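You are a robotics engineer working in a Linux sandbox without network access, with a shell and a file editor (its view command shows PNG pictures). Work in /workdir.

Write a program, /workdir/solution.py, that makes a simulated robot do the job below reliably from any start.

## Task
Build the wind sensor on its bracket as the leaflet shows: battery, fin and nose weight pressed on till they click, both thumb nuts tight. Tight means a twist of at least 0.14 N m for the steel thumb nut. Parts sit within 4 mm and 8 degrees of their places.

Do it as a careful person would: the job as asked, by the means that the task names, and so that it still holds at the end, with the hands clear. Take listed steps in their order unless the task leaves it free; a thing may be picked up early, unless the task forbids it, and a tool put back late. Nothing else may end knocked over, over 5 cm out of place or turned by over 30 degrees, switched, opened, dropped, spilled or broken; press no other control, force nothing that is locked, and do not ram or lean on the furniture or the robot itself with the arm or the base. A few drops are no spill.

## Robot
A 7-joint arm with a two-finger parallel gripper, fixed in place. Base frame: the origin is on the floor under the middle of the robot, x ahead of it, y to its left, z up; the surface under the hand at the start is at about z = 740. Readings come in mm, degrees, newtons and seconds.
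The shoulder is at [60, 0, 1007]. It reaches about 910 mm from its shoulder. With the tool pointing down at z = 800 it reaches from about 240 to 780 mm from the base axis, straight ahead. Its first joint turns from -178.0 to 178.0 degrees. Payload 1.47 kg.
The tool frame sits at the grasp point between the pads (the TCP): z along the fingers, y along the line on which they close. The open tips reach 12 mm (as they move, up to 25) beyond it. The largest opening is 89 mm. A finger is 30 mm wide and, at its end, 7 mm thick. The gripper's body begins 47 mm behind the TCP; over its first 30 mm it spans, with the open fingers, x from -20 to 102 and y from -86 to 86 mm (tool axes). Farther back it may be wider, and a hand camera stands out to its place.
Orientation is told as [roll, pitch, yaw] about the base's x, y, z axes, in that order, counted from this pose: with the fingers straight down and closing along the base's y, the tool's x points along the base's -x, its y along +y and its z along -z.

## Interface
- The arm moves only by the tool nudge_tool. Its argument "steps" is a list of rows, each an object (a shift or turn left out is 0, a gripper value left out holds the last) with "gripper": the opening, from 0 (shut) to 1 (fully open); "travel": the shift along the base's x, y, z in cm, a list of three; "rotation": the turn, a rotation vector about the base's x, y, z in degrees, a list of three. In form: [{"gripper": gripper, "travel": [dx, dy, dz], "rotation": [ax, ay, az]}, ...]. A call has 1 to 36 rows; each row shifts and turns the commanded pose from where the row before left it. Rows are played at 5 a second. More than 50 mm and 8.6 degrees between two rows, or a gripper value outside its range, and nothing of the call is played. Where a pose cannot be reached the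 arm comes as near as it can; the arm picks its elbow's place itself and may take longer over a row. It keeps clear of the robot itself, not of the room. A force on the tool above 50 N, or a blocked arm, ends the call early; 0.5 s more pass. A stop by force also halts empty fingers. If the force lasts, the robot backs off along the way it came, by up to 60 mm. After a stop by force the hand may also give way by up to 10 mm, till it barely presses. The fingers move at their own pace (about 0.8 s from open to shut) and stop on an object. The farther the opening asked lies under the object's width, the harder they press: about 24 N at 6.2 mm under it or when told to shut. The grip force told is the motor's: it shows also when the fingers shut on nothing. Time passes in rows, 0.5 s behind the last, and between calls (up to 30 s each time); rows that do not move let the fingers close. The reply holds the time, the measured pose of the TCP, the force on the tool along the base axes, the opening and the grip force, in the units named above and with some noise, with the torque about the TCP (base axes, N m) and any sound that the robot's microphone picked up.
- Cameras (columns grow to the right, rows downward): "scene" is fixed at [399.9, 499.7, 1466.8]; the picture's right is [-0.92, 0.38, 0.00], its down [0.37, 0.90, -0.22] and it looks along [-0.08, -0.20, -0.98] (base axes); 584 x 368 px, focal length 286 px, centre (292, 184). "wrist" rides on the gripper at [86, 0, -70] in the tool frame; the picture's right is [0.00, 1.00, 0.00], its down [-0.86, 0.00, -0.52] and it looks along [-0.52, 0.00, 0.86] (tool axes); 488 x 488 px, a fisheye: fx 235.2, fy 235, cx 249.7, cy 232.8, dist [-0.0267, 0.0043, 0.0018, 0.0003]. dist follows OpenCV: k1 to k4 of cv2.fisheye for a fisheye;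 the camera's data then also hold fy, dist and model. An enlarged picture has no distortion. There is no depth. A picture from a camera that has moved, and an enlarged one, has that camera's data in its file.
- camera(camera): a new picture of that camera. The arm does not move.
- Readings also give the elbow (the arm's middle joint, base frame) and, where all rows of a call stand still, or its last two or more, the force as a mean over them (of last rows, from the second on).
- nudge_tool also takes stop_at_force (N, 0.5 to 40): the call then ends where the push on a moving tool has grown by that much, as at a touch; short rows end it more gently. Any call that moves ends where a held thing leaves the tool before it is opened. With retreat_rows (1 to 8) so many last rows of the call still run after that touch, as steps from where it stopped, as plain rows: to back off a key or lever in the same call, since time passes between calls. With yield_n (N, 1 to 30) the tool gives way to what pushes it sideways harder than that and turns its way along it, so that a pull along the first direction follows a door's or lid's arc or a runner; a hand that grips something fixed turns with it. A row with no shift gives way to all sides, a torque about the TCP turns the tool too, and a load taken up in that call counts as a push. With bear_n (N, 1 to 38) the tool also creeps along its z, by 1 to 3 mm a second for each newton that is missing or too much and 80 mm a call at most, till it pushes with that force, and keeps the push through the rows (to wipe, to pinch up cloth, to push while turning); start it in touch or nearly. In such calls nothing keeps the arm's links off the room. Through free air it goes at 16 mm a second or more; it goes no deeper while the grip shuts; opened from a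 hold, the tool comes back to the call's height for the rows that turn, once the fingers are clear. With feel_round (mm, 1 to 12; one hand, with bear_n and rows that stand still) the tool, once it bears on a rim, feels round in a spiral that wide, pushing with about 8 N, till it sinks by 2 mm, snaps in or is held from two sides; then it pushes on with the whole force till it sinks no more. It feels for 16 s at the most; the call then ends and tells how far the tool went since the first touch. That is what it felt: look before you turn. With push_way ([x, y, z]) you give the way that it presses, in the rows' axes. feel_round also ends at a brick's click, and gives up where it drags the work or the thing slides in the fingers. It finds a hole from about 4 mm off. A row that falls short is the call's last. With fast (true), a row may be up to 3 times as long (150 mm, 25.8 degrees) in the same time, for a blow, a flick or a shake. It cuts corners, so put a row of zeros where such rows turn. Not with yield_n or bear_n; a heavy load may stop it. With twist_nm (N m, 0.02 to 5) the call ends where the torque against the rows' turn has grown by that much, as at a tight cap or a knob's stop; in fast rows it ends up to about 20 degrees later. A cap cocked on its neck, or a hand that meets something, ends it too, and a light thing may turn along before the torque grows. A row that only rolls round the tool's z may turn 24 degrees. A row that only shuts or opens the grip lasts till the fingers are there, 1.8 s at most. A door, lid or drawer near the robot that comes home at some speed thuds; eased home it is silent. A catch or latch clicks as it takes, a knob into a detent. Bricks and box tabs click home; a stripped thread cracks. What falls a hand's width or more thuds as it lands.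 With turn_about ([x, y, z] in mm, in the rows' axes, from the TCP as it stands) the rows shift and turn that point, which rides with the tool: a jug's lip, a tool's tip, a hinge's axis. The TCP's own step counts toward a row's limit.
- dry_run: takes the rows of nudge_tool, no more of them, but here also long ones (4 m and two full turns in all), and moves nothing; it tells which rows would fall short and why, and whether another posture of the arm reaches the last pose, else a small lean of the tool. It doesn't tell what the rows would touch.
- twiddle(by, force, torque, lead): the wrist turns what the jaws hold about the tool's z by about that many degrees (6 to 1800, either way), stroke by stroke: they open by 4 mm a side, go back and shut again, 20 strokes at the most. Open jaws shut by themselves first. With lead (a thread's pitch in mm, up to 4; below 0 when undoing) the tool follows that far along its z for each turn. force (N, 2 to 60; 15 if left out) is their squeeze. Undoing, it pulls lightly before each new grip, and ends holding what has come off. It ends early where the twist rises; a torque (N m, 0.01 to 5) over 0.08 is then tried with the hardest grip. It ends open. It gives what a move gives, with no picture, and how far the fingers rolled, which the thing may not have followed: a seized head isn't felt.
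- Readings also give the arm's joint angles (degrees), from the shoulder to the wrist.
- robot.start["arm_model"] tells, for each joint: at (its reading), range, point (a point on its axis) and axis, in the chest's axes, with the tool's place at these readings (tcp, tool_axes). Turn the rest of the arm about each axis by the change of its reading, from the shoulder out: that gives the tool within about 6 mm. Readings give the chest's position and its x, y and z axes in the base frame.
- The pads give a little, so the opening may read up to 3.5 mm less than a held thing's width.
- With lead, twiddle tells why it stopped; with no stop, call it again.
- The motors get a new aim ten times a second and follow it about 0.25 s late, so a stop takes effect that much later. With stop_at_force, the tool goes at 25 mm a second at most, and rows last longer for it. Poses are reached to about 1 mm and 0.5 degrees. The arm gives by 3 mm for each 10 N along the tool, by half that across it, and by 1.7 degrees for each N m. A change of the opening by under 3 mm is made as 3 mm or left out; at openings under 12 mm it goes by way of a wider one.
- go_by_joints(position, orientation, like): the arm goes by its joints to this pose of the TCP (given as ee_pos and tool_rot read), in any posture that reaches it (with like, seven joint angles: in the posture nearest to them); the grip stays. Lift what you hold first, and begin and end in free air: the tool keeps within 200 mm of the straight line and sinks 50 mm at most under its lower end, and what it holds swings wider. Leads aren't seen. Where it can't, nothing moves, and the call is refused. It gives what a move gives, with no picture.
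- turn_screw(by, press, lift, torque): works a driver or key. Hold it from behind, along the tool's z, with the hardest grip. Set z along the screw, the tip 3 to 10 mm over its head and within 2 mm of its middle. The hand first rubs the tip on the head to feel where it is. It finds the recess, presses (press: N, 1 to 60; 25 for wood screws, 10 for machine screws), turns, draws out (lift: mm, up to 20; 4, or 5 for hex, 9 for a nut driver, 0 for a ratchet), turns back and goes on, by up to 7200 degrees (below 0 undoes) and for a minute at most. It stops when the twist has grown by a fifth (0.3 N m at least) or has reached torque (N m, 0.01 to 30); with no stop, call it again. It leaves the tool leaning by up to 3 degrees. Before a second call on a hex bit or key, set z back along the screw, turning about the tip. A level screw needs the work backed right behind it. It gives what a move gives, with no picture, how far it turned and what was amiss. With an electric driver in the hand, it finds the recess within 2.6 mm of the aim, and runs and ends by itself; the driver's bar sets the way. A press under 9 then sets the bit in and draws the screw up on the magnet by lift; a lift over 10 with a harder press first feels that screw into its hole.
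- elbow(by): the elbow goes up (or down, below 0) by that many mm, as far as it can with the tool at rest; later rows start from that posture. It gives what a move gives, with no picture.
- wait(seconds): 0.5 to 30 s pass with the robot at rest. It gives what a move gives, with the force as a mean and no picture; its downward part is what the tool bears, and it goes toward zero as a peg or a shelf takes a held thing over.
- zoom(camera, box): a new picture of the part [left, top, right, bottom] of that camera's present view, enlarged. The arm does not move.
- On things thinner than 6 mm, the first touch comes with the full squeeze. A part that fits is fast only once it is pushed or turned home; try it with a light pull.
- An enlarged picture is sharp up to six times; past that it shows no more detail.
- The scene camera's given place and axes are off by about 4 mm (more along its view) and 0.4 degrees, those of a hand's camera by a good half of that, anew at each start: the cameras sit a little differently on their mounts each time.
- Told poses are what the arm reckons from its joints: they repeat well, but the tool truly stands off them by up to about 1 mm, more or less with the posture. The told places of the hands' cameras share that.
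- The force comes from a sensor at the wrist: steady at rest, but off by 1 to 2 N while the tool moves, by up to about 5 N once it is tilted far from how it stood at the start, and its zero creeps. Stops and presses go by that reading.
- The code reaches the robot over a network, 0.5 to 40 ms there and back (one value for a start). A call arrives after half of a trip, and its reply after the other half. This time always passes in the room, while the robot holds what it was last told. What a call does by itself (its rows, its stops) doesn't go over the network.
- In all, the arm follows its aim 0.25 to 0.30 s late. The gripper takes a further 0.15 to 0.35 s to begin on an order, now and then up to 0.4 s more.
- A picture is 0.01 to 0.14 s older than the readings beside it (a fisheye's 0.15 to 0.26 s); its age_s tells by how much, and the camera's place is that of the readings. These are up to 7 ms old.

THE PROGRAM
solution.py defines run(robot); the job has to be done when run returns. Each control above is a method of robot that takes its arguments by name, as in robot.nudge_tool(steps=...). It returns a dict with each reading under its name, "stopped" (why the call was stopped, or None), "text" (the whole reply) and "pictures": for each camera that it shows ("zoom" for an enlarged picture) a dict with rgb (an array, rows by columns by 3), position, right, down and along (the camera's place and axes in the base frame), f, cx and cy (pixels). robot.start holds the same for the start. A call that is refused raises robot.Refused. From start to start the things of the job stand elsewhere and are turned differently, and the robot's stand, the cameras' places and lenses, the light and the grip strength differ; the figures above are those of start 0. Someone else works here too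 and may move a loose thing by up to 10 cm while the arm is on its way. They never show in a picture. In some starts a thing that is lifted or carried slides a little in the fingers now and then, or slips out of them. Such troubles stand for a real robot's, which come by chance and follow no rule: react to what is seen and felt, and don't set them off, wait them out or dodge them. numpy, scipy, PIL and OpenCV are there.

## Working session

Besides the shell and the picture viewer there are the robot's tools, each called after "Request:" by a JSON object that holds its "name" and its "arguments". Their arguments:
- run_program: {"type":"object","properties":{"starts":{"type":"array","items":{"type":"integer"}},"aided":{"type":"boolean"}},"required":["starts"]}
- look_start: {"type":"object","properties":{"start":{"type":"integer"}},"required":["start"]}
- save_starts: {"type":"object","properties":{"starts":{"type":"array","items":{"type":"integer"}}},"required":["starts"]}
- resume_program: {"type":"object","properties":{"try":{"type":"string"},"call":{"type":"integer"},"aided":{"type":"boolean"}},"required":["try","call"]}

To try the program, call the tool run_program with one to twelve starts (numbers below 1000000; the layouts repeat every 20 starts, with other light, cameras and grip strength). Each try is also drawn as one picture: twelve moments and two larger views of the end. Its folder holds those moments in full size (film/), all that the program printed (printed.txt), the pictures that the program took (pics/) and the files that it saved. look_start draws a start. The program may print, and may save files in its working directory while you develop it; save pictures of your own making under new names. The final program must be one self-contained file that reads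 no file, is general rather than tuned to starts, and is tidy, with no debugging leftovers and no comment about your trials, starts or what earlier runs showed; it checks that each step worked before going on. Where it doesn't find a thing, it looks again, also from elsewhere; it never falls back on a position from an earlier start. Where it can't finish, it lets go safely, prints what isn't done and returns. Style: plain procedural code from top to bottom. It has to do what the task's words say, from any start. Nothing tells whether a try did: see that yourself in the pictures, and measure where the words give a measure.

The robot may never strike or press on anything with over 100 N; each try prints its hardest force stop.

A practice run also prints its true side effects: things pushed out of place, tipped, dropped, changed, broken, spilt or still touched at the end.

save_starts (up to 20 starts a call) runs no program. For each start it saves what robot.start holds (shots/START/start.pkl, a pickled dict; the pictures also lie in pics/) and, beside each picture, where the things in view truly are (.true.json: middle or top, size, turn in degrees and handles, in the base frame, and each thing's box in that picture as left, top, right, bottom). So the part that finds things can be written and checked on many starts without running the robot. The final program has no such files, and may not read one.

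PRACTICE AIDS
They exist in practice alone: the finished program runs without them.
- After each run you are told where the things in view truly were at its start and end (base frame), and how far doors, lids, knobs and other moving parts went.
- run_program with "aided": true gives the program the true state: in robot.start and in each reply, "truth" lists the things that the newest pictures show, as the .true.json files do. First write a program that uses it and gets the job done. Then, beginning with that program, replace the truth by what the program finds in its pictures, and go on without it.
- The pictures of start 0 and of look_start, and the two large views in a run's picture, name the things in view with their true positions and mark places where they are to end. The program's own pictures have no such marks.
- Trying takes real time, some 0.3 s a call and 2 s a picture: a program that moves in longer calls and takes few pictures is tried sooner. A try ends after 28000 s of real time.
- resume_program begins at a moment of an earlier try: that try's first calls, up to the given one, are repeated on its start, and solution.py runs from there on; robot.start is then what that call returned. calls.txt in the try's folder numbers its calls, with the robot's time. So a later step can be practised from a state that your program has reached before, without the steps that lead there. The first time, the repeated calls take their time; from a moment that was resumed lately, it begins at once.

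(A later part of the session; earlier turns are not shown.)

```bash
cd /workdir/dev; cat dbg.py fake.py st.py t5.py off.py build.sh lg.sh raw.sh vw.py ed.py x2.py t10.py
```

```text
import pickle, time, os
VIEWS=[]; CALLS=[0]
def keep_view(view,reply,cam='zoom'):
    p=dict(reply["pictures"][cam]); p['rgb']=cv2.imencode('.png',np.asarray(p['rgb'],np.uint8))[1]; VIEWS.append(dict(pic=p,tool=arm.pose.copy(),opening=arm.opening,joints=arm.joints.copy(),mount=arm.mount.copy(),held=arm.held,in_hand=arm.in_hand,truth=reply.get('truth'),world={k:v.pose.copy() for k,v in world.items()}))
    view.n=len(VIEWS)-1
    pickle.dump(VIEWS[-1],open('view%03d.pkl'%view.n,'wb')); VIEWS[-1]=None
np.set_printoptions(suppress=True,precision=2,linewidth=170)
class Logged:
    def __init__(s,r): s.r=r; s.start=r.start; s.Refused=r.Refused; s.f=open('log.txt','w'); s.t0=time.time()
    def __getattr__(s,k):
        def call(**a):
            try: rep=getattr(s.r,k)(**a); CALLS[0]+=1
            except s.Refused as e: print('# REFUSED',k,e,{x:np.round(y,1).tolist() for x,y in a.items() if x!="steps"},file=s.f,flush=True); raise
            short={x:((len(y),np.round(np.sum([r.get('travel',[0,0,0]) for r in y],0)*10,2).tolist(),np.round(np.sum([r.get('rotation',[0,0,0]) for r in y],0),2).tolist()) if x=='steps' else np.round(y,2).tolist() if not isinstance(y,str) else y) for x,y in a.items()}
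            extra={x:y for x,y in rep.items() if x not in ('pictures','truth','text','time_s','ee_pos','tool_rot','wrist_force','moment','width','grasp_force','joint angles','elbow','chest position','chest axes') and y is not None and x[:6] not in('joints','stoppe') and 'times' not in x}; extra.update({'stopped':rep['stopped'][:70]} if rep.get('stopped') else {})
            words=[l for l in rep['text'].split('\n') if l.split(':')[0] not in rep and k!='zoom']
            print(CALLS[0],k,short,'t',rep.get('time_s'),'real %d'%(time.time()-s.t0),*([len(VIEWS)] if k=='zoom' else [rep.get(x) for x in ('ee_pos','tool_rot','wrist_force','moment','width','grasp_force','joint angles')]),extra,' | '.join(words),file=s.f,flush=True)
            return rep
        return call
def say(*a):
    print('#',*a,file=arm.robot.f,flush=True)
def checkpoint(tag):
    a={k:v for k,v in vars(arm).items() if k not in('robot','reply')}
    w={n:{k:v for k,v in vars(i).items() if k!='model'} for n,i in world.items()}
    pickle.dump((a,w,CALLS[0],(table.spots,lost,table.tone),[{k:v for k,v in vars(x).items()} for x in STEPS]),open(f'state_{tag}.pkl','wb')); say('checkpoint',tag,CALLS[0])
def restore(robot,run,tag):
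    import glob
    a,w,CALLS[0],top,steps=pickle.load(open(glob.glob(f'/workdir/runs/{run}*/state_{tag}.pkl')[0],'rb'))
    vars(arm).update(a); world.clear(); table.spots[:]=top[0]; table.tone=top[2] if len(top)>2 else None; lost.update(top[1])
    for n,i in w.items(): world[n]=SimpleNamespace(model=LEAFLET if n=='leaflet' else KINDS[kind_of(n)][0],**i)
    for x,y in zip(STEPS,steps): vars(x).update({k:v for k,v in y.items() if k not in('kind','base','seat','entry','rests_at','focus')})
    if robot: arm.robot=Logged(robot); note(robot.start); arm.aim=a['aim']
def from_truth(t):
    c,y=np.array(t['centre']),t['yaw']; foot=[c[0],c[1],t['foot_top_z'][0]]; n=t['name']
    if n=='wind cup': return 'cup',CUP,upright(c,y)@turn(y=-10.5)@turn(x=-90)@shift(-33,-5.5,-7)
    if n=='vane arm': return 'vane',VANE,upright(foot,y)@shift(-36)
    if n=='tail fin': return 'fin',FIN,upright(foot,y)@shift(-6,0,12)
    k,m={'bearing':('bearing',BEARING),'rotor hub':('hub',HUB),'nose weight':('nose',NOSE),'sensor battery':('battery',BATTERY),'steel thumb nut':('nut',NUT),'cup stand':('cup stand',CUP_STAND),'fin stand':('fin stand',FIN_STAND),'leaflet':('leaflet',LEAFLET)}[n]
    return k,m,upright(foot,y)
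def seed0(robot):
    learn_arm(robot); arm.robot=Logged(robot); arm.mount=nudged(np.eye(4),[1.71,-0.52,1.24,0.07,-0.05,-0.31])
    world['bracket']=SimpleNamespace(model=BRACKET,pose=upright((530.5,347.7,740),-44.8)); world['leaflet']=SimpleNamespace(model=LEAFLET,pose=upright((709,602,740),-40))
    world['fin stand']=SimpleNamespace(model=FIN_STAND,pose=upright((772,163,740),-53))
    for t in robot.start['truth']:
        k,m,T=from_truth(t)
        if k in('cup','bearing','nut'): k+=' %d'%(1+sum(n[:-2]==k for n in world))
        world[k]=SimpleNamespace(model=m,pose=T)
def told(name):
    t=[t for t in arm.robot.camera(camera='scene')['truth'] if name in t['name']]
    for x in t: say('truth',x['name'],apply(inverse(world['bracket'].pose),x['centre']),'yaw',wrap(x['yaw']-yaw_of(world['bracket'].pose)),'tilt',x['tilt'],x['foot_top_z'])
"kinematic dry run of the whole job on true layouts"
from off import *
import h_job,g_plan,f_find,e_hand,d_arm,traceback
from h_job import *
LOG=[]
class Fake:
    class Refused(Exception): pass
    def __init__(s): s.T=arm.pose.copy(); s.J=arm.joints.copy(); s.w=88.8; s.t=0
    def rep(s,**k):
        a=Rotation.from_matrix((s.T@inverse(POINTING_DOWN))[:3,:3]).as_euler('xyz',degrees=True)
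        return {'joint angles':s.J,'width':s.w,'ee_pos':s.T[:3,3].copy(),'tool_rot':a,'stopped':None,'wrist_force':np.zeros(3),'moment':0,**k}
    def nudge_tool(s,steps,**o):
        for r in steps:
            s.T=s.T.copy(); s.T[:3,3]+=np.array(r['travel'])*10; s.T[:3,:3]=turn(*r['rotation'])[:3,:3]@s.T[:3,:3]
            J=min(postures(s.T,.9999),key=lambda j:abs(j-s.J).max(),default=None)
            if J is None or abs(J-s.J).max()>50: LOG.append('!jump')
            if J is not None: s.J=J
            if 'gripper' in r: s.w=max(r['gripper']*88.8,arm.width or 0)
        return s.rep(heard='snap' if o.get('bear_n',0)>15 else None)
    def go_by_joints(s,position,orientation,like):
        s.T=shift(*position); s.T[:3,:3]=Rotation.from_euler('xyz',orientation,degrees=True).as_matrix()@POINTING_DOWN[:3,:3]; s.J=np.array(like); return s.rep()
    def wait(s,seconds): return s.rep()
    def twiddle(s,**k): s.T=shift(z=-4)@s.T; return s.rep(stopped='torque')
def say(*a):
    if a[0] in('plan','aside','swing','TROUBLE'): LOG.append(' '.join(x if isinstance(x,str) else str(np.round(np.array(x,float)).astype(int)) if not isinstance(x,Exception) else str(x) for x in a).replace('plan ','').replace(' [0 0 0]',''))
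for m in (h_job,g_plan,f_find,e_hand,d_arm):
    m.say=say; m.checkpoint=lambda *a:0; m.measure=lambda *a,**k:True; m.snap=lambda *a:SimpleNamespace(tool=arm.pose,n=0); m.right_way_up=lambda m,T,v:T; m.search=lambda m,g,*a,**k:SimpleNamespace(pose=g[4],support=1); m.fit=lambda m,g,*a,**k:SimpleNamespace(pose=g,support=.9); m.print=lambda *a:0
for s in eval(sys.argv[1]):
    truth_world(s); table.spots.clear(); tried.clear(); LOG.clear(); t=time.time(); p,j=arm.pose,arm.joints
    for v in sweep(s):
        c=table_map(v)
        if c: r=ndimage.distance_transform_edt(c.bare)*2>30; table.spots.extend(c.grid[::10,::10][r[::10,::10]])
    arm.pose,arm.joints,arm.opening=p,j,88.8
    for i in world.values(): i.base=None
    for x in STEPS: x.name=None; x.fast=False
    arm.held=arm.width=None; arm.robot=Fake()
    T=overlook(azimuth(world['bracket'].pose[:3,3])); arm.robot.T=T; arm.robot.J=postures(T)[0]; note(arm.robot.rep()); arm.aim=T
    try: build()
    except Trouble as e: LOG.append('FAILED')
    print(s,'%ds'%(time.time()-t),'|'.join(LOG),flush=True)
"st.py: offline state from a checkpoint"
from off import *
import h_job,g_plan,f_find,e_hand,d_arm
from h_job import *
for m in (h_job,g_plan,f_find,e_hand,d_arm): m.say=print
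G={**vars(h_job)}; exec(open('/workdir/dev/dbg.py').read(),G)
def state(run,s,tag):
    learn_arm(SimpleNamespace(start=pickle.load(open(f'/workdir/shots/{s%20}/start.pkl','rb'))))
    G['restore'](None,f'{run}_start{s}/',tag) if 0 else None
    a,w,_,top,steps=pickle.load(open(f'/workdir/runs/{run}_start{s}/state_{tag}.pkl','rb'))
    vars(arm).update(a); world.clear(); table.spots[:]=top[0]; table.tone=top[2] if len(top)>2 else None; lost.clear(); lost.update(top[1])
    for n,i in w.items(): world[n]=SimpleNamespace(model=LEAFLET if n=='leaflet' else KINDS[kind_of(n)][0],**i)
    for x,y in zip(STEPS,steps): vars(x).update({k:v for k,v in y.items() if k not in('kind','base','seat','entry','rests_at','focus')})
from off import *
import h_job,g_plan,f_find,e_hand,d_arm
from h_job import *
for m in (h_job,g_plan,f_find,e_hand,d_arm): m.say=print
def setw(run,s,n):
    v=dv.runview(run,s,n); world.clear()
    for k,T in v.rec['world'].items(): world[k]=SimpleNamespace(model=LEAFLET if k=='leaflet' else KINDS[kind_of(k)][0],pose=T,base=None)
    return v
learn_arm(SimpleNamespace(start=pickle.load(open('/workdir/shots/13/start.pkl','rb'))))
if __name__=='__main__':
  for n in (100,102,104):
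    v=setw('034',13,n)
    print([ (t['tilt'],t['yaw'],t['centre'],t['foot_top_z']) for t in v.rec['truth'] if 'vane' in t['name']])
    T0=world['vane'].pose
    for p in range(0,8):
        g=T0@shift(z=14)@turn(y=p)@shift(z=-14)
        f=fit(VANE,g,[v],LOOSE,3,others_than('vane'))
        print(n,p,offset(T0,f.pose),'%.2f'%f.support,f.count)
"offline world from a checkpoint or from the truth"
import sys; sys.path.insert(0,'/workdir/dev')
from e_hand import *
import e_hand,d_arm,pickle,glob,time
np.set_printoptions(suppress=True,precision=2,linewidth=170)
def load(run,tag):
    a,w,_,more=pickle.load(open(glob.glob(f'/workdir/runs/{run}*/state_{tag}.pkl')[0],'rb'))
    learn_arm(SimpleNamespace(start=pickle.load(open('/workdir/shots/0/start.pkl','rb')))); vars(arm).update(a); world.update(w)
    for n,i in world.items(): i.model=globals()[n.rstrip(' 123').upper().replace(' ','_')]
import dv
from dv import sheet,overlay
def sweep(s):
    f=glob.glob(f'/workdir/runs/02[67]_start{s}/sweep.pkl')[0]; out=[]
    for r in pickle.load(open(f,'rb')):
        arm.pose=r['tool']; arm.opening=r['opening']; arm.mount=np.eye(4); v=hand_view(r['pic']); v.truth=r['truth']; v.az=r['az']; out.append(v)
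    return out
def truths(s):
    out=[]
    import lay
    for t in lay.truth(s)+[t for v in sweep(s) for t in v.truth]:
        if not any(o['name']==t['name'] and norm(np.array(o['centre'])-t['centre'])<5 for o in out): out.append(t)
    return out
def truth_world(s):
    "world of a layout from the truth"
    g={**globals()}; exec(open('/workdir/dev/dbg.py').read(),g); world.clear()
    learn_arm(SimpleNamespace(start=pickle.load(open(f'/workdir/shots/{s}/start.pkl','rb'))))
    B=pickle.load(open('/workdir/dev/br.pkl','rb'))[s]; y=round(yaw_of(B)/45)*45; y=-90 if y==90 else y
    p={4:(523.7,-180.7),18:None}.get(s,B[:2,3])
    if p is None: p=B[:2,3]+[0,0]
    world['bracket']=SimpleNamespace(model=BRACKET,pose=upright((*p,740),y))
    world['leaflet']=SimpleNamespace(model=LEAFLET,pose={10:upright((671.5,275.9,740),-45)@upright((114,253,0),6),7:upright((601,206,740),-45)@upright((79,315,0),5)}.get(s,pickle.load(open('/workdir/dev/leaf.pkl','rb'))[s]))
    for t in truths(s):
        k,m,T=g['from_truth'](t)
        if k in('cup','bearing','nut'): k+=' %d'%(1+sum(n[:-2]==k for n in world))
        world[k]=SimpleNamespace(model=m,pose=T)
    world['fin stand']=SimpleNamespace(model=FIN_STAND,pose=world['fin'].pose@shift(z=-17))
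#!/bin/bash
cd /workdir/dev
for f in $(ls [a-m]_*.py) dbg.py "$@"; do grep -v '^from [a-m]_[a-z]* import \*' $f; echo; echo; done > ../solution.py
python3 -m py_compile ../solution.py
#!/bin/bash
# lg.sh RUN START [from-pattern] : compact notes of a run
grep '^#' /workdir/runs/$1_start$2/log.txt | sed 's/^# //; s/  */ /g; s/\[ /[/g; s/support //' | cut -c1-${W:-130}
#!/bin/bash
# raw.sh RUN START FROM TO : calls in short form
awk -v a=$3 -v b=$4 '$1 ~ /^[0-9]+$/ {n=$1} n>=a && n<=b' /workdir/runs/$1_start$2/log.txt | grep -vE '^[0-9]+ (wait|zoom)' | sed -E "s/nudge_tool //; s/real [0-9]+ //; s/'steps': //; s/'//g; s/  */ /g; s/\[ /[/g; s/support //; s/, /,/g; s/push_way: \[0,0,-1\]//; s/\{\}//; s/like: \[[^]]*\]//; s/ t [0-9.]+ / /" | cut -c1-${W:-230}
"vw.py RUN START n1,n2.. [names] : views with the world as it was after the next view"
from off import *
import os
from h_job import *
run,s,ns=sys.argv[1],int(sys.argv[2]),eval(sys.argv[3]); names=sys.argv[4].split(',') if len(sys.argv)>4 else []
ims=[]
for n in ns:
    v=dv.runview(run,s,n)
    try: w=pickle.load(open(f'/workdir/runs/{run}_start{s}/view{n+1:03d}.pkl','rb'))
    except: w=pickle.load(open(f'/workdir/runs/{run}_start{s}/view{n:03d}.pkl','rb'))
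    me=pickle.load(open(f'/workdir/runs/{run}_start{s}/view{n:03d}.pkl','rb'))
    items=[(KINDS[kind_of(k)][0],me['tool']@w['in_hand'] if k==w['held']==me['held'] else T) for k,T in w['world'].items() if kind_of(k) in names or k in names]
    im=overlay(v,items); ims.append(cv2.resize(im,None,fx=int(os.environ.get("S",480))/max(im.shape),fy=int(os.environ.get("S",480))/max(im.shape)))
sheet(ims,min(len(ims),int(os.environ.get("C",4))),'vw')
"helpers for edits"
def sub(f,old,new,n=1):
    s=open('/workdir/dev/'+f).read(); assert s.count(old)>=1,(f,old[:60]); assert n!=1 or s.count(old)==1,('many',f,old[:60])
    open('/workdir/dev/'+f,'w').write(s.replace(old,new))
def redef(f,name,new):
    "replace the function of this name"
    import re
    s=open('/workdir/dev/'+f).read(); m=re.search(r'^def %s\(.*?(?=^\S|\Z)'%name,s,re.S|re.M); assert m,name
    tail=m.group(0)[len(m.group(0).rstrip('\n')):]
    open('/workdir/dev/'+f,'w').write(s[:m.start()]+new.strip('\n')+tail+s[m.end():])
def run(robot):
    restore(robot,'031_start3','0')
    v=pickle.load(open('/workdir/runs/031_start3/view048.pkl','rb'))
    for k,T in v['world'].items(): world[k].pose=T
    arm.held,arm.in_hand,arm.width,arm.aim='nose',v['in_hand'],20,arm.pose
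    try: free_the_hand()
    except Trouble as e: print(e)
from t5 import *
import re
L=[]
for f in sorted(glob.glob('/workdir/runs/03[147]_start*/log.txt')+glob.glob('/workdir/runs/029_start*/log.txt')):
    run,s=re.search(r'(\d+)_start(\d+)',f).groups()
    for l in open(f):
        m=re.match(r'# pick_out cup stand (\d+) 1 \S+ (\S+) (\d+)',l)
        if m and float(m.group(2))>.6: L.append((run,int(s),int(m.group(1)))); break
print(L); ims=[]; V=[]
for run,s,n in L:
    setw(run,s,n+1); v=dv.runview(run,s,n); T=world['cup stand'].pose; V.append((v,T))
    print(run,s,apply(inverse(T),v.pose[:3,3]))
pickle.dump(V,open('/tmp/stand.pkl','wb'))
for v,T in V[:1]+V[4:12]:
    ims.append(cv2.resize(overlay(v,[(CUP_STAND,T)]),(600,600)))
sheet(ims[:6],3,'vw')
```

```bash
cd /workdir/dev; export OMP_NUM_THREADS=1; (timeout 560 python3 fake.py '[7,9,12,5,13]' > /tmp/f1.txt 2>&1 &) ; timeout 560 python3 fake.py '[15,16,17,18,19]' > /tmp/f2.txt 2>&1; sleep 5; cat /tmp/f1.txt /tmp/f2.txt | cut -c1-700
```

```text
Traceback (most recent call last):
  File "/workdir/dev/fake.py", line 38, in <module>
    try: build()
         ~~~~~^^
  File "/workdir/dev/h_job.py", line 553, in build
    persist(fit_part, todo)
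    ~~~~~~~^^^^^^^^^^^^^^^^
  File "/workdir/dev/h_job.py", line 528, in persist
    return action(*arguments)
  File "/workdir/dev/h_job.py", line 517, in fit_part
    seen_there = measure_base(todo.name) if todo.name in AXLES else measure(todo.name, [picture_of(todo.name)], LOOSE)
                 ~~~~~~~~~~~~^^^^^^^^^^^
  File "/workdir/dev/e_hand.py", line 143, in measure_base
    from_above = unit(whole.pose[:3, 3] - item.pose[:3, 3])[2] > 0.4
                      ^^^^^^^^^^
AttributeError: 'types.SimpleNamespace' object has no attribute 'pose'
Traceback (most recent call last):
  File "/workdir/dev/fake.py", line 38, in <module>
    try: build()
         ~~~~~^^
  File "/workdir/dev/h_job.py", line 553, in build
    persist(fit_part, todo)
    ~~~~~~~^^^^^^^^^^^^^^^^
  File "/workdir/dev/h_job.py", line 528, in persist
    return action(*arguments)
  File "/workdir/dev/h_job.py", line 517, in fit_part
    seen_there = measure_base(todo.name) if todo.name in AXLES else measure(todo.name, [picture_of(todo.name)], LOOSE)
                 ~~~~~~~~~~~~^^^^^^^^^^^
  File "/workdir/dev/e_hand.py", line 143, in measure_base
    from_above = unit(whole.pose[:3, 3] - item.pose[:3, 3])[2] > 0.4
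                      ^^^^^^^^^^
AttributeError: 'types.SimpleNamespace' object has no attribute 'pose'
```

```bash
cd /workdir/dev; sed -i 's/SimpleNamespace(tool=arm.pose,n=0)/SimpleNamespace(tool=arm.pose,pose=arm.pose@CAMERA,n=0)/' fake.py; export OMP_NUM_THREADS=1; timeout 560 python3 fake.py '[7,9,12,5,13]' > /tmp/f1.txt 2>&1 & timeout 560 python3 fake.py '[15,16,17,18,19]' > /tmp/f2.txt 2>&1; wait; cat /tmp/f1.txt /tmp/f2.txt | cut -c1-700
```

```text
7 64s aside cup 1 3 3 [200 453 749] 90|battery 5 1 0|bearing 1 2 0 0|bearing 2 2 0 0|hub 0 0 0|cup 2 1 0 120|swing hub 120 hub 0|cup 3 2 0 -30|swing hub -30 cup 2 3|cup 1 2 0 150|swing hub 150 cup 3 3|vane 0 0 0|nut 1 1 0 0|aside nut 2 8 3 [556  62 741] 0|nut 2 0 0 0|nose 1 0 0|fin 13 10 0
9 91s aside cup 1 10 8 [213 471 749] 90|aside nose 14 6 [ -8 -13   0] [502  -8 741] 0|battery 5 1 0|bearing 1 2 0 0|bearing 2 2 0 0|hub 0 0 0|cup 3 1 0 0|cup 2 2 0 -90|swing hub -90 cup 3 3|cup 1 2 0 -120|swing hub -120 cup 2 3|swing hub -30 cup 3 3|vane 1 0 0 [-15 -26   0]|nut 2 1 0 0|nut 1 10 6 0|nose 1 0 0|fin 27 21 0
12 43s aside cup 3 1 1 [438 276 749] 90|aside nut 2 2 0 [ 460 -210  741] 0|battery 5 1 0|bearing 1 2 0 0|bearing 2 4 2 0|hub 0 0 0|cup 1 1 0 0|cup 3 2 0 -30|swing hub -30 cup 1 3|cup 2 2 0 135|swing hub 135 cup 3 3|swing hub 15 cup 2 3|vane 4 3 0|nut 1 1 0 0|nut 2 0 0 0|nose 1 0 0|fin 5 4 0
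5 45s aside cup 3 0 0 [343 448 749] 90|battery 5 1 0|bearing 1 2 0 0|bearing 2 6 3 0|hub 0 0 0|cup 3 1 0 0|cup 1 2 0 -105|swing hub -105 cup 3 3|cup 2 4 1 -30|swing hub -30 cup 1 3|swing hub 15 cup 1 3|vane 1 0 0 [ 30 -52   0]|nut 1 1 0 0|nut 2 0 0 0|nose 1 0 0|fin 26 20 30|swing vane 30 vane 2|swing vane -30 vane 2
13 69s aside nut 2 1 0 [516  62 741] 0|battery 6 1 0|bearing 1 2 0 0|bearing 2 2 0 0|hub 0 0 0|cup 2 1 0 120|swing hub 120 hub 0|cup 1 2 0 -30|swing hub -30 cup 2 3|cup 3 2 0 -120|swing hub -120 cup 1 3|swing hub 30 cup 1 3|vane 0 0 0|nut 1 1 0 0|nut 2 0 0 0|nose 8 6 0|fin 29 24 0
15 59s aside nose 5 4 [150 492 741] 0|battery 5 1 0|bearing 1 2 0 0|bearing 2 2 0 0|hub 0 0 0|cup 1 1 0 105|swing hub 105 hub 0|cup 2 5 0 -15|swing hub -15 cup 1 3|cup 3 2 0 135|swing hub 135 cup 2 3|swing hub 15 cup 3 3|vane 0 0 0|nut 1 1 0 0|nut 2 0 0 0|nose 1 0 0|fin 13 9 0
16 44s aside cup 1 3 2 [ 16 534 749] 90|battery 5 1 0|bearing 1 2 0 0|bearing 2 2 0 0|hub 0 0 0|cup 2 1 0 0|cup 1 2 0 -60|swing hub -60 cup 2 3|cup 3 2 0 -120|swing hub -120 cup 1 3|swing hub 60 cup 2 3|vane 0 0 0|nut 2 1 0 0|nut 1 2 0 0|nose 1 0 0|fin 1 0 30|swing vane 30 vane 0|swing vane -30 vane 2
17 57s aside cup 3 2 1 [530 -25 749] 90|aside nose 4 2 [ 640 -154  741] 0|battery 6 0 0|bearing 1 2 0 0|bearing 2 2 0 0|hub 0 0 0|cup 2 1 0 0|cup 3 2 0 -30|swing hub -30 cup 2 3|cup 1 2 0 150|swing hub 150 cup 3 3|vane 0 0 0|nut 2 1 0 0|nut 1 10 6 0|nose 1 0 0|fin 22 17 -30|swing vane -30 vane 0|swing vane 30 vane 1
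18 68s aside bearing 2 5 4 [ 357 -394  741] 0|battery 5 1 0|bearing 1 2 0 0|bearing 2 2 0 0|hub 0 0 0|cup 3 1 0 0|cup 1 2 0 -30|swing hub -30 cup 3 3|cup 2 2 0 120|swing hub 120 cup 1 3|swing hub 30 cup 2 3|vane 5 4 0 [-13  -8   0]|nut 1 1 0 0|nut 2 0 0 0|nose 6 3 0|fin 16 12 0
19 74s aside bearing 1 7 4 [496 243 741] 0|aside cup 1 0 0 [598  16 749] 90|aside nose 3 3 [ 339 -194  741] 0|battery 5 1 0|bearing 1 2 0 0|bearing 2 2 0 0|hub 0 0 0|cup 1 1 0 0|cup 3 1 0 -165|swing hub -165 cup 1 4|cup 2 3 1 0|swing hub 45 cup 3 3|vane 1 0 0|nut 1 1 0 0|nut 2 0 0 0|nose 1 0 0|fin 1 0 -60|swing vane -60 vane 0|swing vane 60 vane 1
```

```bash
cd /workdir/dev; ./build.sh; wc ../solution.py
```

```text
  2104  12860 101316 ../solution.py
```

Request:
{"name": "run_program", "arguments": {"starts": [5,6,7,9,12,13,15,16,17,18,19], "aided": true}}

```text
start 5: the program ran to its end; ended at 1125 s after 609 calls; force stops 0; side effects: none; picture: runs/038_start5/film.png
truly, at the start (base frame, mm): bearing middle [508.0, 503.0, 751.0], turned 29.0 degrees; bearing middle [578.0, 555.0, 751.0], turned -51.0 degrees; rotor hub middle [224.0, 526.0, 754.0], turned 145.0 degrees; wind cup middle [402.0, 307.0, 748.0], turned 174.0 degrees; wind cup middle [455.0, 656.0, 748.0], turned 111.0 degrees; wind cup middle [451.0, 378.0, 748.0], turned 144.0 degrees; vane arm middle [651.0, 241.0, 754.0], turned 59.0 degrees; tail fin middle [911.0, 210.0, 787.0], turned -42.0 degrees; nose weight middle [559.0, 96.0, 751.0], turned 62.0 degrees; sensor battery middle [655.0, 72.0, 756.0], turned -148.0 degrees; steel thumb nut middle [532.0, 167.0, 748.0], turned 5.0 degrees; steel thumb nut middle [578.0, 276.0, 748.0], turned 48.0 degrees
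truly, at the end (base frame, mm): bearing middle [686.0, 262.0, 831.0], turned -67.0 degrees; rotor hub middle [517.0, 431.0, 822.0], turned -167.0 degrees; wind cup middle [483.0, 392.0, 827.0], turned -136.0 degrees; wind cup middle [568.0, 421.0, 826.0], turned -17.0 degrees; wind cup middle [500.0, 481.0, 826.0], turned 103.0 degrees; vane arm middle [709.0, 238.0, 856.0], turned -46.0 degrees; tail fin middle [767.0, 179.0, 888.0], turned -45.0 degrees; nose weight middle [649.0, 299.0, 865.0], turned 77.0 degrees; sensor battery middle [601.0, 346.0, 798.0], turned -45.0 degrees; steel thumb nut middle [516.0, 431.0, 845.0], turned 106.0 degrees; steel thumb nut middle [686.0, 262.0, 879.0], turned 3.0 degrees
fit_part: stopped on the way (the held thing left the tool; the commanded pose is now the measured one)
fit_part: the cup 3 sits too awkwardly in the hand
fit_part: the cup 1 sits too awkwardly in the hand

start 6: the program ran to its end; ended at 953 s after 483 calls; force stops 0; side effects: none; picture: runs/038_start6/film.png
truly, at the start (base frame, mm): bearing middle [420.0, 144.0, 751.0], turned 45.0 degrees; bearing middle [816.0, 255.0, 751.0], turned 48.0 degrees; rotor hub middle [657.0, 303.0, 754.0], turned -90.0 degrees; wind cup middle [394.0, 256.0, 748.0], turned 107.0 degrees; wind cup middle [453.0, 337.0, 748.0], turned 131.0 degrees; wind cup middle [508.0, 384.0, 748.0], turned 92.0 degrees; vane arm middle [624.0, -270.0, 754.0], turned -1.0 degrees; tail fin middle [632.0, -113.0, 787.0], turned -80.0 degrees; nose weight middle [497.0, 44.0, 751.0], turned 172.0 degrees; sensor battery middle [570.0, 278.0, 756.0], turned 177.0 degrees; steel thumb nut middle [757.0, 198.0, 748.0], turned 6.0 degrees; steel thumb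 nut middle [786.0, 26.0, 748.0], turned -133.0 degrees
truly, at the end (base frame, mm): bearing middle [620.0, 50.0, 831.0], turned 17.0 degrees; rotor hub middle [620.0, 291.0, 822.0], turned -91.0 degrees; wind cup middle [650.0, 248.0, 827.0], turned -61.0 degrees; wind cup middle [642.0, 338.0, 826.0], turned 59.0 degrees; wind cup middle [568.0, 286.0, 826.0], turned 179.0 degrees; vane arm middle [619.0, 18.0, 856.0], turned -92.0 degrees; tail fin middle [617.0, -65.0, 888.0], turned -93.0 degrees; nose weight middle [622.0, 103.0, 865.0], turned -153.0 degrees; sensor battery middle [620.0, 170.0, 798.0], turned -91.0 degrees; steel thumb nut middle [620.0, 290.0, 845.0], turned -24.0 degrees; steel thumb nut middle [620.0, 50.0, 879.0], turned -162.0 degrees; fin stand middle [631.0, -107.0, 748.0], turned -80.0 degrees

start 7: the program ran to its end; ended at 1039 s after 567 calls; force stops 0; side effects: none; picture: runs/038_start7/film.png
truly, at the start (base frame, mm): bearing middle [638.0, -22.0, 751.0], turned -38.0 degrees; bearing middle [615.0, -85.0, 751.0], turned -113.0 degrees; rotor hub middle [223.0, 352.0, 754.0], turned 74.0 degrees; wind cup middle [443.0, 342.0, 748.0], turned 45.0 degrees; wind cup middle [652.0, 296.0, 748.0], turned -45.0 degrees; wind cup middle [473.0, 469.0, 748.0], turned 34.0 degrees; vane arm middle [515.0, 118.0, 754.0], turned 1.0 degrees; tail fin middle [868.0, 59.0, 787.0], turned -75.0 degrees; nose weight middle [694.0, -28.0, 751.0], turned -142.0 degrees; sensor battery middle [575.0, 346.0, 756.0], turned -76.0 degrees; steel thumb nut middle [632.0, 365.0, 748.0], turned 68.0 degrees; steel thumb nut middle [673.0, 195.0, 748.0], turned 148.0 degrees
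truly, at the end (base frame, mm): rotor hub middle [516.0, 290.0, 822.0], turned -46.0 degrees; wind cup middle [483.0, 250.0, 827.0], turned -135.0 degrees; wind cup middle [567.0, 281.0, 827.0], turned -15.0 degrees; wind cup middle [498.0, 339.0, 826.0], turned 104.0 degrees; vane arm middle [707.0, 95.0, 857.0], turned -51.0 degrees; tail fin middle [882.0, -113.0, 751.0], turned 135.0 degrees; nose weight middle [653.0, 161.0, 865.0], turned -126.0 degrees; sensor battery middle [601.0, 205.0, 798.0], turned -45.0 degrees; steel thumb nut middle [516.0, 290.0, 845.0], turned 115.0 degrees; steel thumb nut middle [686.0, 120.0, 879.0], turned -43.0 degrees; fin stand middle [866.0, 65.0, 748.0], turned -75.0 degrees
fit_part: the fin doesn't seem to sit right
fit_part: the arm falls short
fit_part: the fin doesn't seem to sit right
fit_part: there is no way to take the fin
fit_part: there is no way to take the fin
fit_part: there is no way to take the fin
fit_part: there is no way to take the fin
fit_part: there is no way to take the fin
Not finished: there is no way to take the fin

start 9: the program ran to its end; ended at 1092 s after 583 calls; force stops 0; side effects: none; picture: runs/038_start9/film.png
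truly, at the start (base frame, mm): bearing middle [609.0, -12.0, 751.0], turned 75.0 degrees; bearing middle [602.0, 56.0, 751.0], turned -148.0 degrees; rotor hub middle [479.0, 233.0, 754.0], turned -127.0 degrees; wind cup middle [432.0, 393.0, 752.0], turned 123.0 degrees; wind cup middle [544.0, 387.0, 748.0], turned 92.0 degrees; wind cup middle [345.0, 312.0, 748.0], turned -112.0 degrees; vane arm middle [529.0, 163.0, 754.0], turned 44.0 degrees; tail fin middle [931.0, 132.0, 787.0], turned -10.0 degrees; nose weight middle [664.0, 113.0, 751.0], turned 172.0 degrees; sensor battery middle [636.0, 263.0, 756.0], turned -149.0 degrees; steel thumb nut middle [802.0, 113.0, 748.0], turned 162.0 degrees; steel thumb nut middle [717.0, 274.0, 748.0], turned -114.0 degrees; cup stand middle [364.0, 432.0, 752.0], turned -46.0 degrees
truly, at the end (base frame, mm): rotor hub middle [552.0, 255.0, 822.0], turned -167.0 degrees; wind cup middle [518.0, 215.0, 827.0], turned -136.0 degrees; wind cup middle [534.0, 304.0, 826.0], turned 103.0 degrees; wind cup middle [603.0, 245.0, 826.0], turned -17.0 degrees; vane arm middle [743.0, 60.0, 856.0], turned -49.0 degrees; tail fin middle [925.0, -155.0, 751.0], turned 127.0 degrees; nose weight middle [687.0, 125.0, 865.0], turned -57.0 degrees; sensor battery middle [636.0, 170.0, 798.0], turned -45.0 degrees; steel thumb nut middle [721.0, 85.0, 879.0], turned -177.0 degrees; steel thumb nut middle [552.0, 255.0, 845.0], turned -39.0 degrees; fin stand middle [926.0, 135.0, 748.0], turned -18.0 degrees
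fit_part: stopped on the way (stopped in row 5: the held thing left the tool; the commanded pose is now the measured one)
fit_part: the fingers missed the fin
fit_part: there is no way to take the fin
fit_part: there is no way to take the fin
fit_part: there is no way to take the fin
fit_part: there is no way to take the fin
fit_part: there is no way to take the fin
fit_part: there is no way to take the fin
fit_part: there is no way to take the fin
Not finished: there is no way to take the fin

start 12: the program ran to its end; ended at 989 s after 525 calls; force stops 0; side effects: none; picture: runs/038_start12/film.png
truly, at the start (base frame, mm): bearing middle [537.0, 18.0, 751.0], turned -19.0 degrees; bearing middle [769.0, -137.0, 751.0], turned -159.0 degrees; rotor hub middle [687.0, -187.0, 754.0], turned 28.0 degrees; wind cup middle [688.0, 216.0, 748.0], turned -155.0 degrees; wind cup middle [578.0, 189.0, 748.0], turned -47.0 degrees; wind cup middle [659.0, -57.0, 748.0], turned -15.0 degrees; vane arm middle [700.0, -446.0, 754.0], turned 18.0 degrees; tail fin middle [567.0, -596.0, 787.0], turned -53.0 degrees; nose weight middle [506.0, -345.0, 751.0], turned -26.0 degrees; sensor battery middle [721.0, -264.0, 756.0], turned 51.0 degrees; steel thumb nut middle [554.0, -260.0, 748.0], turned 141.0 degrees; steel thumb nut middle [581.0, -135.0, 748.0], turned -153.0 degrees; cup stand middle [668.0, 55.0, 752.0], turned -101.0 degrees
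truly, at the end (base frame, mm): bearing middle [620.0, -350.0, 831.0], turned -160.0 degrees; rotor hub middle [620.0, -109.0, 822.0], turned -91.0 degrees; wind cup middle [650.0, -152.0, 827.0], turned -61.0 degrees; wind cup middle [568.0, -114.0, 827.0], turned 179.0 degrees; wind cup middle [643.0, -62.0, 826.0], turned 59.0 degrees; vane arm middle [620.0, -383.0, 856.0], turned -90.0 degrees; tail fin middle [621.0, -466.0, 888.0], turned -90.0 degrees; nose weight middle [620.0, -298.0, 865.0], turned -22.0 degrees; sensor battery middle [620.0, -230.0, 798.0], turned 90.0 degrees; steel thumb nut middle [620.0, -110.0, 845.0], turned 81.0 degrees; steel thumb nut middle [620.0, -350.0, 879.0], turned 178.0 degrees; cup stand middle [668.0, 55.0, 752.0], turned -101.0 degrees

start 13: the program ran to its end; ended at 1024 s after 551 calls; force stops 0; side effects: none; picture: runs/038_start13/film.png
truly, at the start (base frame, mm): bearing middle [602.0, 0.0, 751.0], turned 96.0 degrees; bearing middle [648.0, 368.0, 751.0], turned 15.0 degrees; rotor hub middle [363.0, 248.0, 754.0], turned 48.0 degrees; wind cup middle [556.0, 170.0, 748.0], turned -44.0 degrees; wind cup middle [351.0, 338.0, 748.0], turned 125.0 degrees; wind cup middle [694.0, 320.0, 748.0], turned -22.0 degrees; vane arm middle [797.0, -103.0, 754.0], turned 1.0 degrees; tail fin middle [916.0, 200.0, 787.0], turned -22.0 degrees; sensor battery middle [617.0, 451.0, 756.0], turned -87.0 degrees; steel thumb nut middle [249.0, 410.0, 748.0], turned 142.0 degrees; steel thumb nut middle [609.0, 340.0, 748.0], turned -135.0 degrees
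truly, at the end (base frame, mm): bearing middle [721.0, 156.0, 831.0], turned 142.0 degrees; rotor hub middle [552.0, 325.0, 822.0], turned 73.0 degrees; wind cup middle [517.0, 286.0, 826.0], turned -137.0 degrees; wind cup middle [535.0, 374.0, 827.0], turned 104.0 degrees; wind cup middle [603.0, 315.0, 827.0], turned -17.0 degrees; vane arm middle [745.0, 133.0, 856.0], turned -44.0 degrees; tail fin middle [804.0, 75.0, 888.0], turned -45.0 degrees; nose weight middle [684.0, 192.0, 865.0], turned 155.0 degrees; sensor battery middle [636.0, 240.0, 798.0], turned -45.0 degrees; steel thumb nut middle [552.0, 325.0, 845.0], turned -173.0 degrees; steel thumb nut middle [721.0, 156.0, 879.0], turned -144.0 degrees

start 15: the program ran to its end; ended at 1143 s after 600 calls; force stops 0; side effects: none; picture: runs/038_start15/film.png
truly, at the start (base frame, mm): bearing middle [405.0, 319.0, 751.0], turned 65.0 degrees; bearing middle [662.0, 331.0, 751.0], turned 165.0 degrees; rotor hub middle [455.0, 189.0, 754.0], turned 53.0 degrees; wind cup middle [299.0, 473.0, 748.0], turned -24.0 degrees; wind cup middle [489.0, 519.0, 748.0], turned 39.0 degrees; wind cup middle [459.0, 568.0, 750.0], turned 39.0 degrees; vane arm middle [655.0, 100.0, 754.0], turned -149.0 degrees; tail fin middle [873.0, 87.0, 787.0], turned -31.0 degrees; nose weight middle [707.0, 228.0, 751.0], turned 63.0 degrees; sensor battery middle [649.0, -56.0, 756.0], turned -75.0 degrees; steel thumb nut middle [538.0, 166.0, 748.0], turned -51.0 degrees; steel thumb nut middle [699.0, 11.0, 748.0], turned -8.0 degrees
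truly, at the end (base frame, mm): bearing middle [685.0, 191.0, 831.0], turned -180.0 degrees; rotor hub middle [517.0, 361.0, 822.0], turned -46.0 degrees; wind cup middle [568.0, 351.0, 826.0], turned -16.0 degrees; wind cup middle [499.0, 409.0, 827.0], turned 105.0 degrees; wind cup middle [483.0, 321.0, 827.0], turned -136.0 degrees; vane arm middle [707.0, 166.0, 856.0], turned -50.0 degrees; tail fin middle [779.0, 72.0, 742.0], turned -2.0 degrees; nose weight middle [652.0, 231.0, 865.0], turned -14.0 degrees; sensor battery middle [601.0, 276.0, 798.0], turned -45.0 degrees; steel thumb nut middle [516.0, 361.0, 845.0], turned 54.0 degrees; steel thumb nut middle [686.0, 191.0, 879.0], turned 39.0 degrees; fin stand middle [867.0, 90.0, 748.0], turned -31.0 degrees; leaflet middle [795.0, 462.0, 873.0], turned -48.0 degrees
fit_part: the fingers missed the bearing 2
fit_part: the bearing 2 is no longer where it was
fit_part: the fin doesn't seem to sit right
fit_part: there is no way to take the fin
fit_part: there is no way to take the fin
fit_part: there is no way to take the fin
fit_part: there is no way to take the fin
fit_part: there is no way to take the fin
fit_part: there is no way to take the fin
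fit_part: there is no way to take the fin
Not finished: there is no way to take the fin

start 16: the program ran to its end; ended at 1104 s after 572 calls; force stops 0; side effects: none; picture: runs/038_start16/film.png
truly, at the start (base frame, mm): bearing middle [157.0, 352.0, 751.0], turned 57.0 degrees; bearing middle [41.0, 474.0, 751.0], turned -90.0 degrees; rotor hub middle [462.0, 182.0, 754.0], turned -161.0 degrees; wind cup middle [330.0, 492.0, 748.0], turned 85.0 degrees; wind cup middle [207.0, 455.0, 748.0], turned -103.0 degrees; wind cup middle [415.0, 595.0, 748.0], turned 16.0 degrees; vane arm middle [595.0, 25.0, 754.0], turned -43.0 degrees; tail fin middle [616.0, 179.0, 787.0], turned -71.0 degrees; nose weight middle [574.0, 370.0, 751.0], turned -104.0 degrees; sensor battery middle [449.0, 447.0, 756.0], turned 51.0 degrees; steel thumb nut middle [404.0, 321.0, 748.0], turned -85.0 degrees; steel thumb nut middle [266.0, 401.0, 748.0], turned -142.0 degrees; fin stand middle [615.0, 184.0, 748.0], turned -71.0 degrees
truly, at the end (base frame, mm): bearing middle [545.0, 262.0, 831.0], turned 42.0 degrees; rotor hub middle [375.0, 431.0, 822.0], turned -165.0 degrees; wind cup middle [342.0, 391.0, 826.0], turned -135.0 degrees; wind cup middle [357.0, 480.0, 827.0], turned 105.0 degrees; wind cup middle [426.0, 423.0, 827.0], turned -15.0 degrees; vane arm middle [536.0, 230.0, 857.0], turned -105.0 degrees; tail fin middle [519.0, 137.0, 742.0], turned 15.0 degrees; nose weight middle [558.0, 312.0, 864.0], turned -176.0 degrees; sensor battery middle [459.0, 346.0, 798.0], turned 136.0 degrees; steel thumb nut middle [544.0, 262.0, 879.0], turned -130.0 degrees; steel thumb nut middle [375.0, 431.0, 845.0], turned -127.0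 degrees; fin stand middle [615.0, 184.0, 748.0], turned -71.0 degrees
fit_part: the fin doesn't seem to sit right
fit_part: there is no way to take the fin
fit_part: there is no way to take the fin
fit_part: there is no way to take the fin
fit_part: there is no way to take the fin
fit_part: there is no way to take the fin
fit_part: there is no way to take the fin
fit_part: there is no way to take the fin
Not finished: there is no way to take the fin

start 17: the program ran to its end; ended at 1064 s after 574 calls; force stops 0; side effects: none; picture: runs/038_start17/film.png
truly, at the start (base frame, mm): bearing middle [488.0, 41.0, 751.0], turned -106.0 degrees; bearing middle [612.0, 94.0, 751.0], turned 23.0 degrees; rotor hub middle [573.0, 454.0, 754.0], turned 166.0 degrees; wind cup middle [370.0, 282.0, 748.0], turned -38.0 degrees; wind cup middle [306.0, 544.0, 748.0], turned -145.0 degrees; wind cup middle [486.0, 232.0, 748.0], turned -79.0 degrees; vane arm middle [721.0, -29.0, 754.0], turned -19.0 degrees; nose weight middle [809.0, 87.0, 751.0], turned -125.0 degrees; sensor battery middle [710.0, 264.0, 756.0], turned -73.0 degrees; steel thumb nut middle [715.0, 161.0, 748.0], turned -69.0 degrees; steel thumb nut middle [606.0, 352.0, 748.0], turned -65.0 degrees; cup stand middle [395.0, 395.0, 752.0], turned -45.0 degrees
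truly, at the end (base frame, mm): rotor hub middle [552.0, 255.0, 822.0], turned 73.0 degrees; wind cup middle [534.0, 304.0, 827.0], turned 104.0 degrees; wind cup middle [603.0, 245.0, 826.0], turned -17.0 degrees; wind cup middle [518.0, 215.0, 827.0], turned -136.0 degrees; vane arm middle [730.0, 53.0, 857.0], turned -75.0 degrees; tail fin middle [829.0, -240.0, 742.0], turned -3.0 degrees; nose weight middle [708.0, 136.0, 865.0], turned -138.0 degrees; sensor battery middle [636.0, 170.0, 798.0], turned 135.0 degrees; steel thumb nut middle [721.0, 85.0, 879.0], turned 42.0 degrees; steel thumb nut middle [552.0, 255.0, 845.0], turned 9.0 degrees; fin stand middle [923.0, -51.0, 748.0], turned -27.0 degrees
fit_part: the cup 3 doesn't lie as it seemed to
fit_part: the cup 1 sits too awkwardly in the hand
fit_part: the fingers missed the fin
fit_part: there is no way to take the fin
fit_part: there is no way to take the fin
fit_part: there is no way to take the fin
fit_part: there is no way to take the fin
fit_part: there is no way to take the fin
fit_part: there is no way to take the fin
fit_part: there is no way to take the fin
Not finished: there is no way to take the fin

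start 18: the program ran to its end; ended at 1106 s after 607 calls; force stops 0; side effects: none; picture: runs/038_start18/film.png
truly, at the start (base frame, mm): bearing middle [501.0, -208.0, 751.0], turned -155.0 degrees; rotor hub middle [686.0, -8.0, 754.0], turned 165.0 degrees; wind cup middle [408.0, -171.0, 748.0], turned 44.0 degrees; wind cup middle [430.0, 233.0, 750.0], turned 76.0 degrees; wind cup middle [492.0, -107.0, 748.0], turned 127.0 degrees; vane arm middle [598.0, -394.0, 754.0], turned -7.0 degrees; tail fin middle [678.0, -558.0, 787.0], turned -96.0 degrees; nose weight middle [526.0, -338.0, 751.0], turned 18.0 degrees; sensor battery middle [527.0, -522.0, 756.0], turned 136.0 degrees; steel thumb nut middle [462.0, -385.0, 748.0], turned 107.0 degrees; steel thumb nut middle [385.0, -90.0, 748.0], turned -115.0 degrees
truly, at the end (base frame, mm): bearing middle [570.0, -350.0, 831.0], turned 120.0 degrees; rotor hub middle [570.0, -109.0, 822.0], turned 149.0 degrees; wind cup middle [600.0, -152.0, 827.0], turned -61.0 degrees; wind cup middle [518.0, -114.0, 826.0], turned 179.0 degrees; wind cup middle [592.0, -62.0, 826.0], turned 59.0 degrees; vane arm middle [571.0, -382.0, 856.0], turned -90.0 degrees; tail fin middle [571.0, -465.0, 888.0], turned -91.0 degrees; nose weight middle [570.0, -297.0, 865.0], turned 109.0 degrees; sensor battery middle [570.0, -230.0, 798.0], turned 90.0 degrees; steel thumb nut middle [570.0, -350.0, 879.0], turned 136.0 degrees; steel thumb nut middle [570.0, -110.0, 845.0], turned -171.0 degrees; leaflet middle [867.0, -231.0, 873.0], turned -83.0 degrees
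fit_part: the bearing 2 is no longer where it was
fit_part: the fin doesn't seem to sit right

start 19: the program ran to its end; ended at 1346 s after 653 calls; force stops 0; side effects: none; picture: runs/038_start19/film.png
truly, at the start (base frame, mm): bearing middle [495.0, -339.0, 751.0], turned 86.0 degrees; bearing middle [350.0, -371.0, 751.0], turned -48.0 degrees; rotor hub middle [411.0, -56.0, 754.0], turned -108.0 degrees; wind cup middle [543.0, -92.0, 748.0], turned -53.0 degrees; wind cup middle [664.0, -254.0, 748.0], turned -109.0 degrees; wind cup middle [375.0, 29.0, 748.0], turned 103.0 degrees; vane arm middle [361.0, -612.0, 754.0], turned 90.0 degrees; tail fin middle [475.0, -544.0, 787.0], turned -121.0 degrees; nose weight middle [563.0, -407.0, 751.0], turned -23.0 degrees; sensor battery middle [323.0, -478.0, 756.0], turned -88.0 degrees; steel thumb nut middle [328.0, 75.0, 748.0], turned -133.0 degrees; steel thumb nut middle [393.0, -287.0, 748.0], turned -5.0 degrees; cup stand middle [508.0, 50.0, 752.0], turned -90.0 degrees
truly, at the end (base frame, mm): rotor hub middle [521.0, -160.0, 822.0], turned 28.0 degrees; wind cup middle [544.0, -113.0, 826.0], turned 58.0 degrees; wind cup middle [549.0, -203.0, 826.0], turned -62.0 degrees; vane arm middle [519.0, -432.0, 856.0], turned -91.0 degrees; tail fin middle [518.0, -647.0, 751.0], turned 89.0 degrees; nose weight middle [521.0, -347.0, 865.0], turned -79.0 degrees; sensor battery middle [520.0, -280.0, 798.0], turned -90.0 degrees; steel thumb nut middle [520.0, -160.0, 845.0], turned 54.0 degrees; fin stand middle [479.0, -539.0, 748.0], turned -121.0 degrees
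fit_part: the fingers missed the bearing 2
fit_part: the bearing 2 doesn't lie as it seemed to
fit_part: the fingers missed the cup 1
fit_part: the cup 1 is no longer where it was
fit_part: the battery is no longer where it was
fit_part: the fingers missed the cup 1
fit_part: the vane isn't seen where it should be
fit_part: there is no way to take the fin
fit_part: there is no way to take the fin
fit_part: there is no way to take the fin
fit_part: there is no way to take the fin
fit_part: there is no way to take the fin
fit_part: there is no way to take the fin
fit_part: there is no way to take the fin
Not finished: there is no way to take the fin
```

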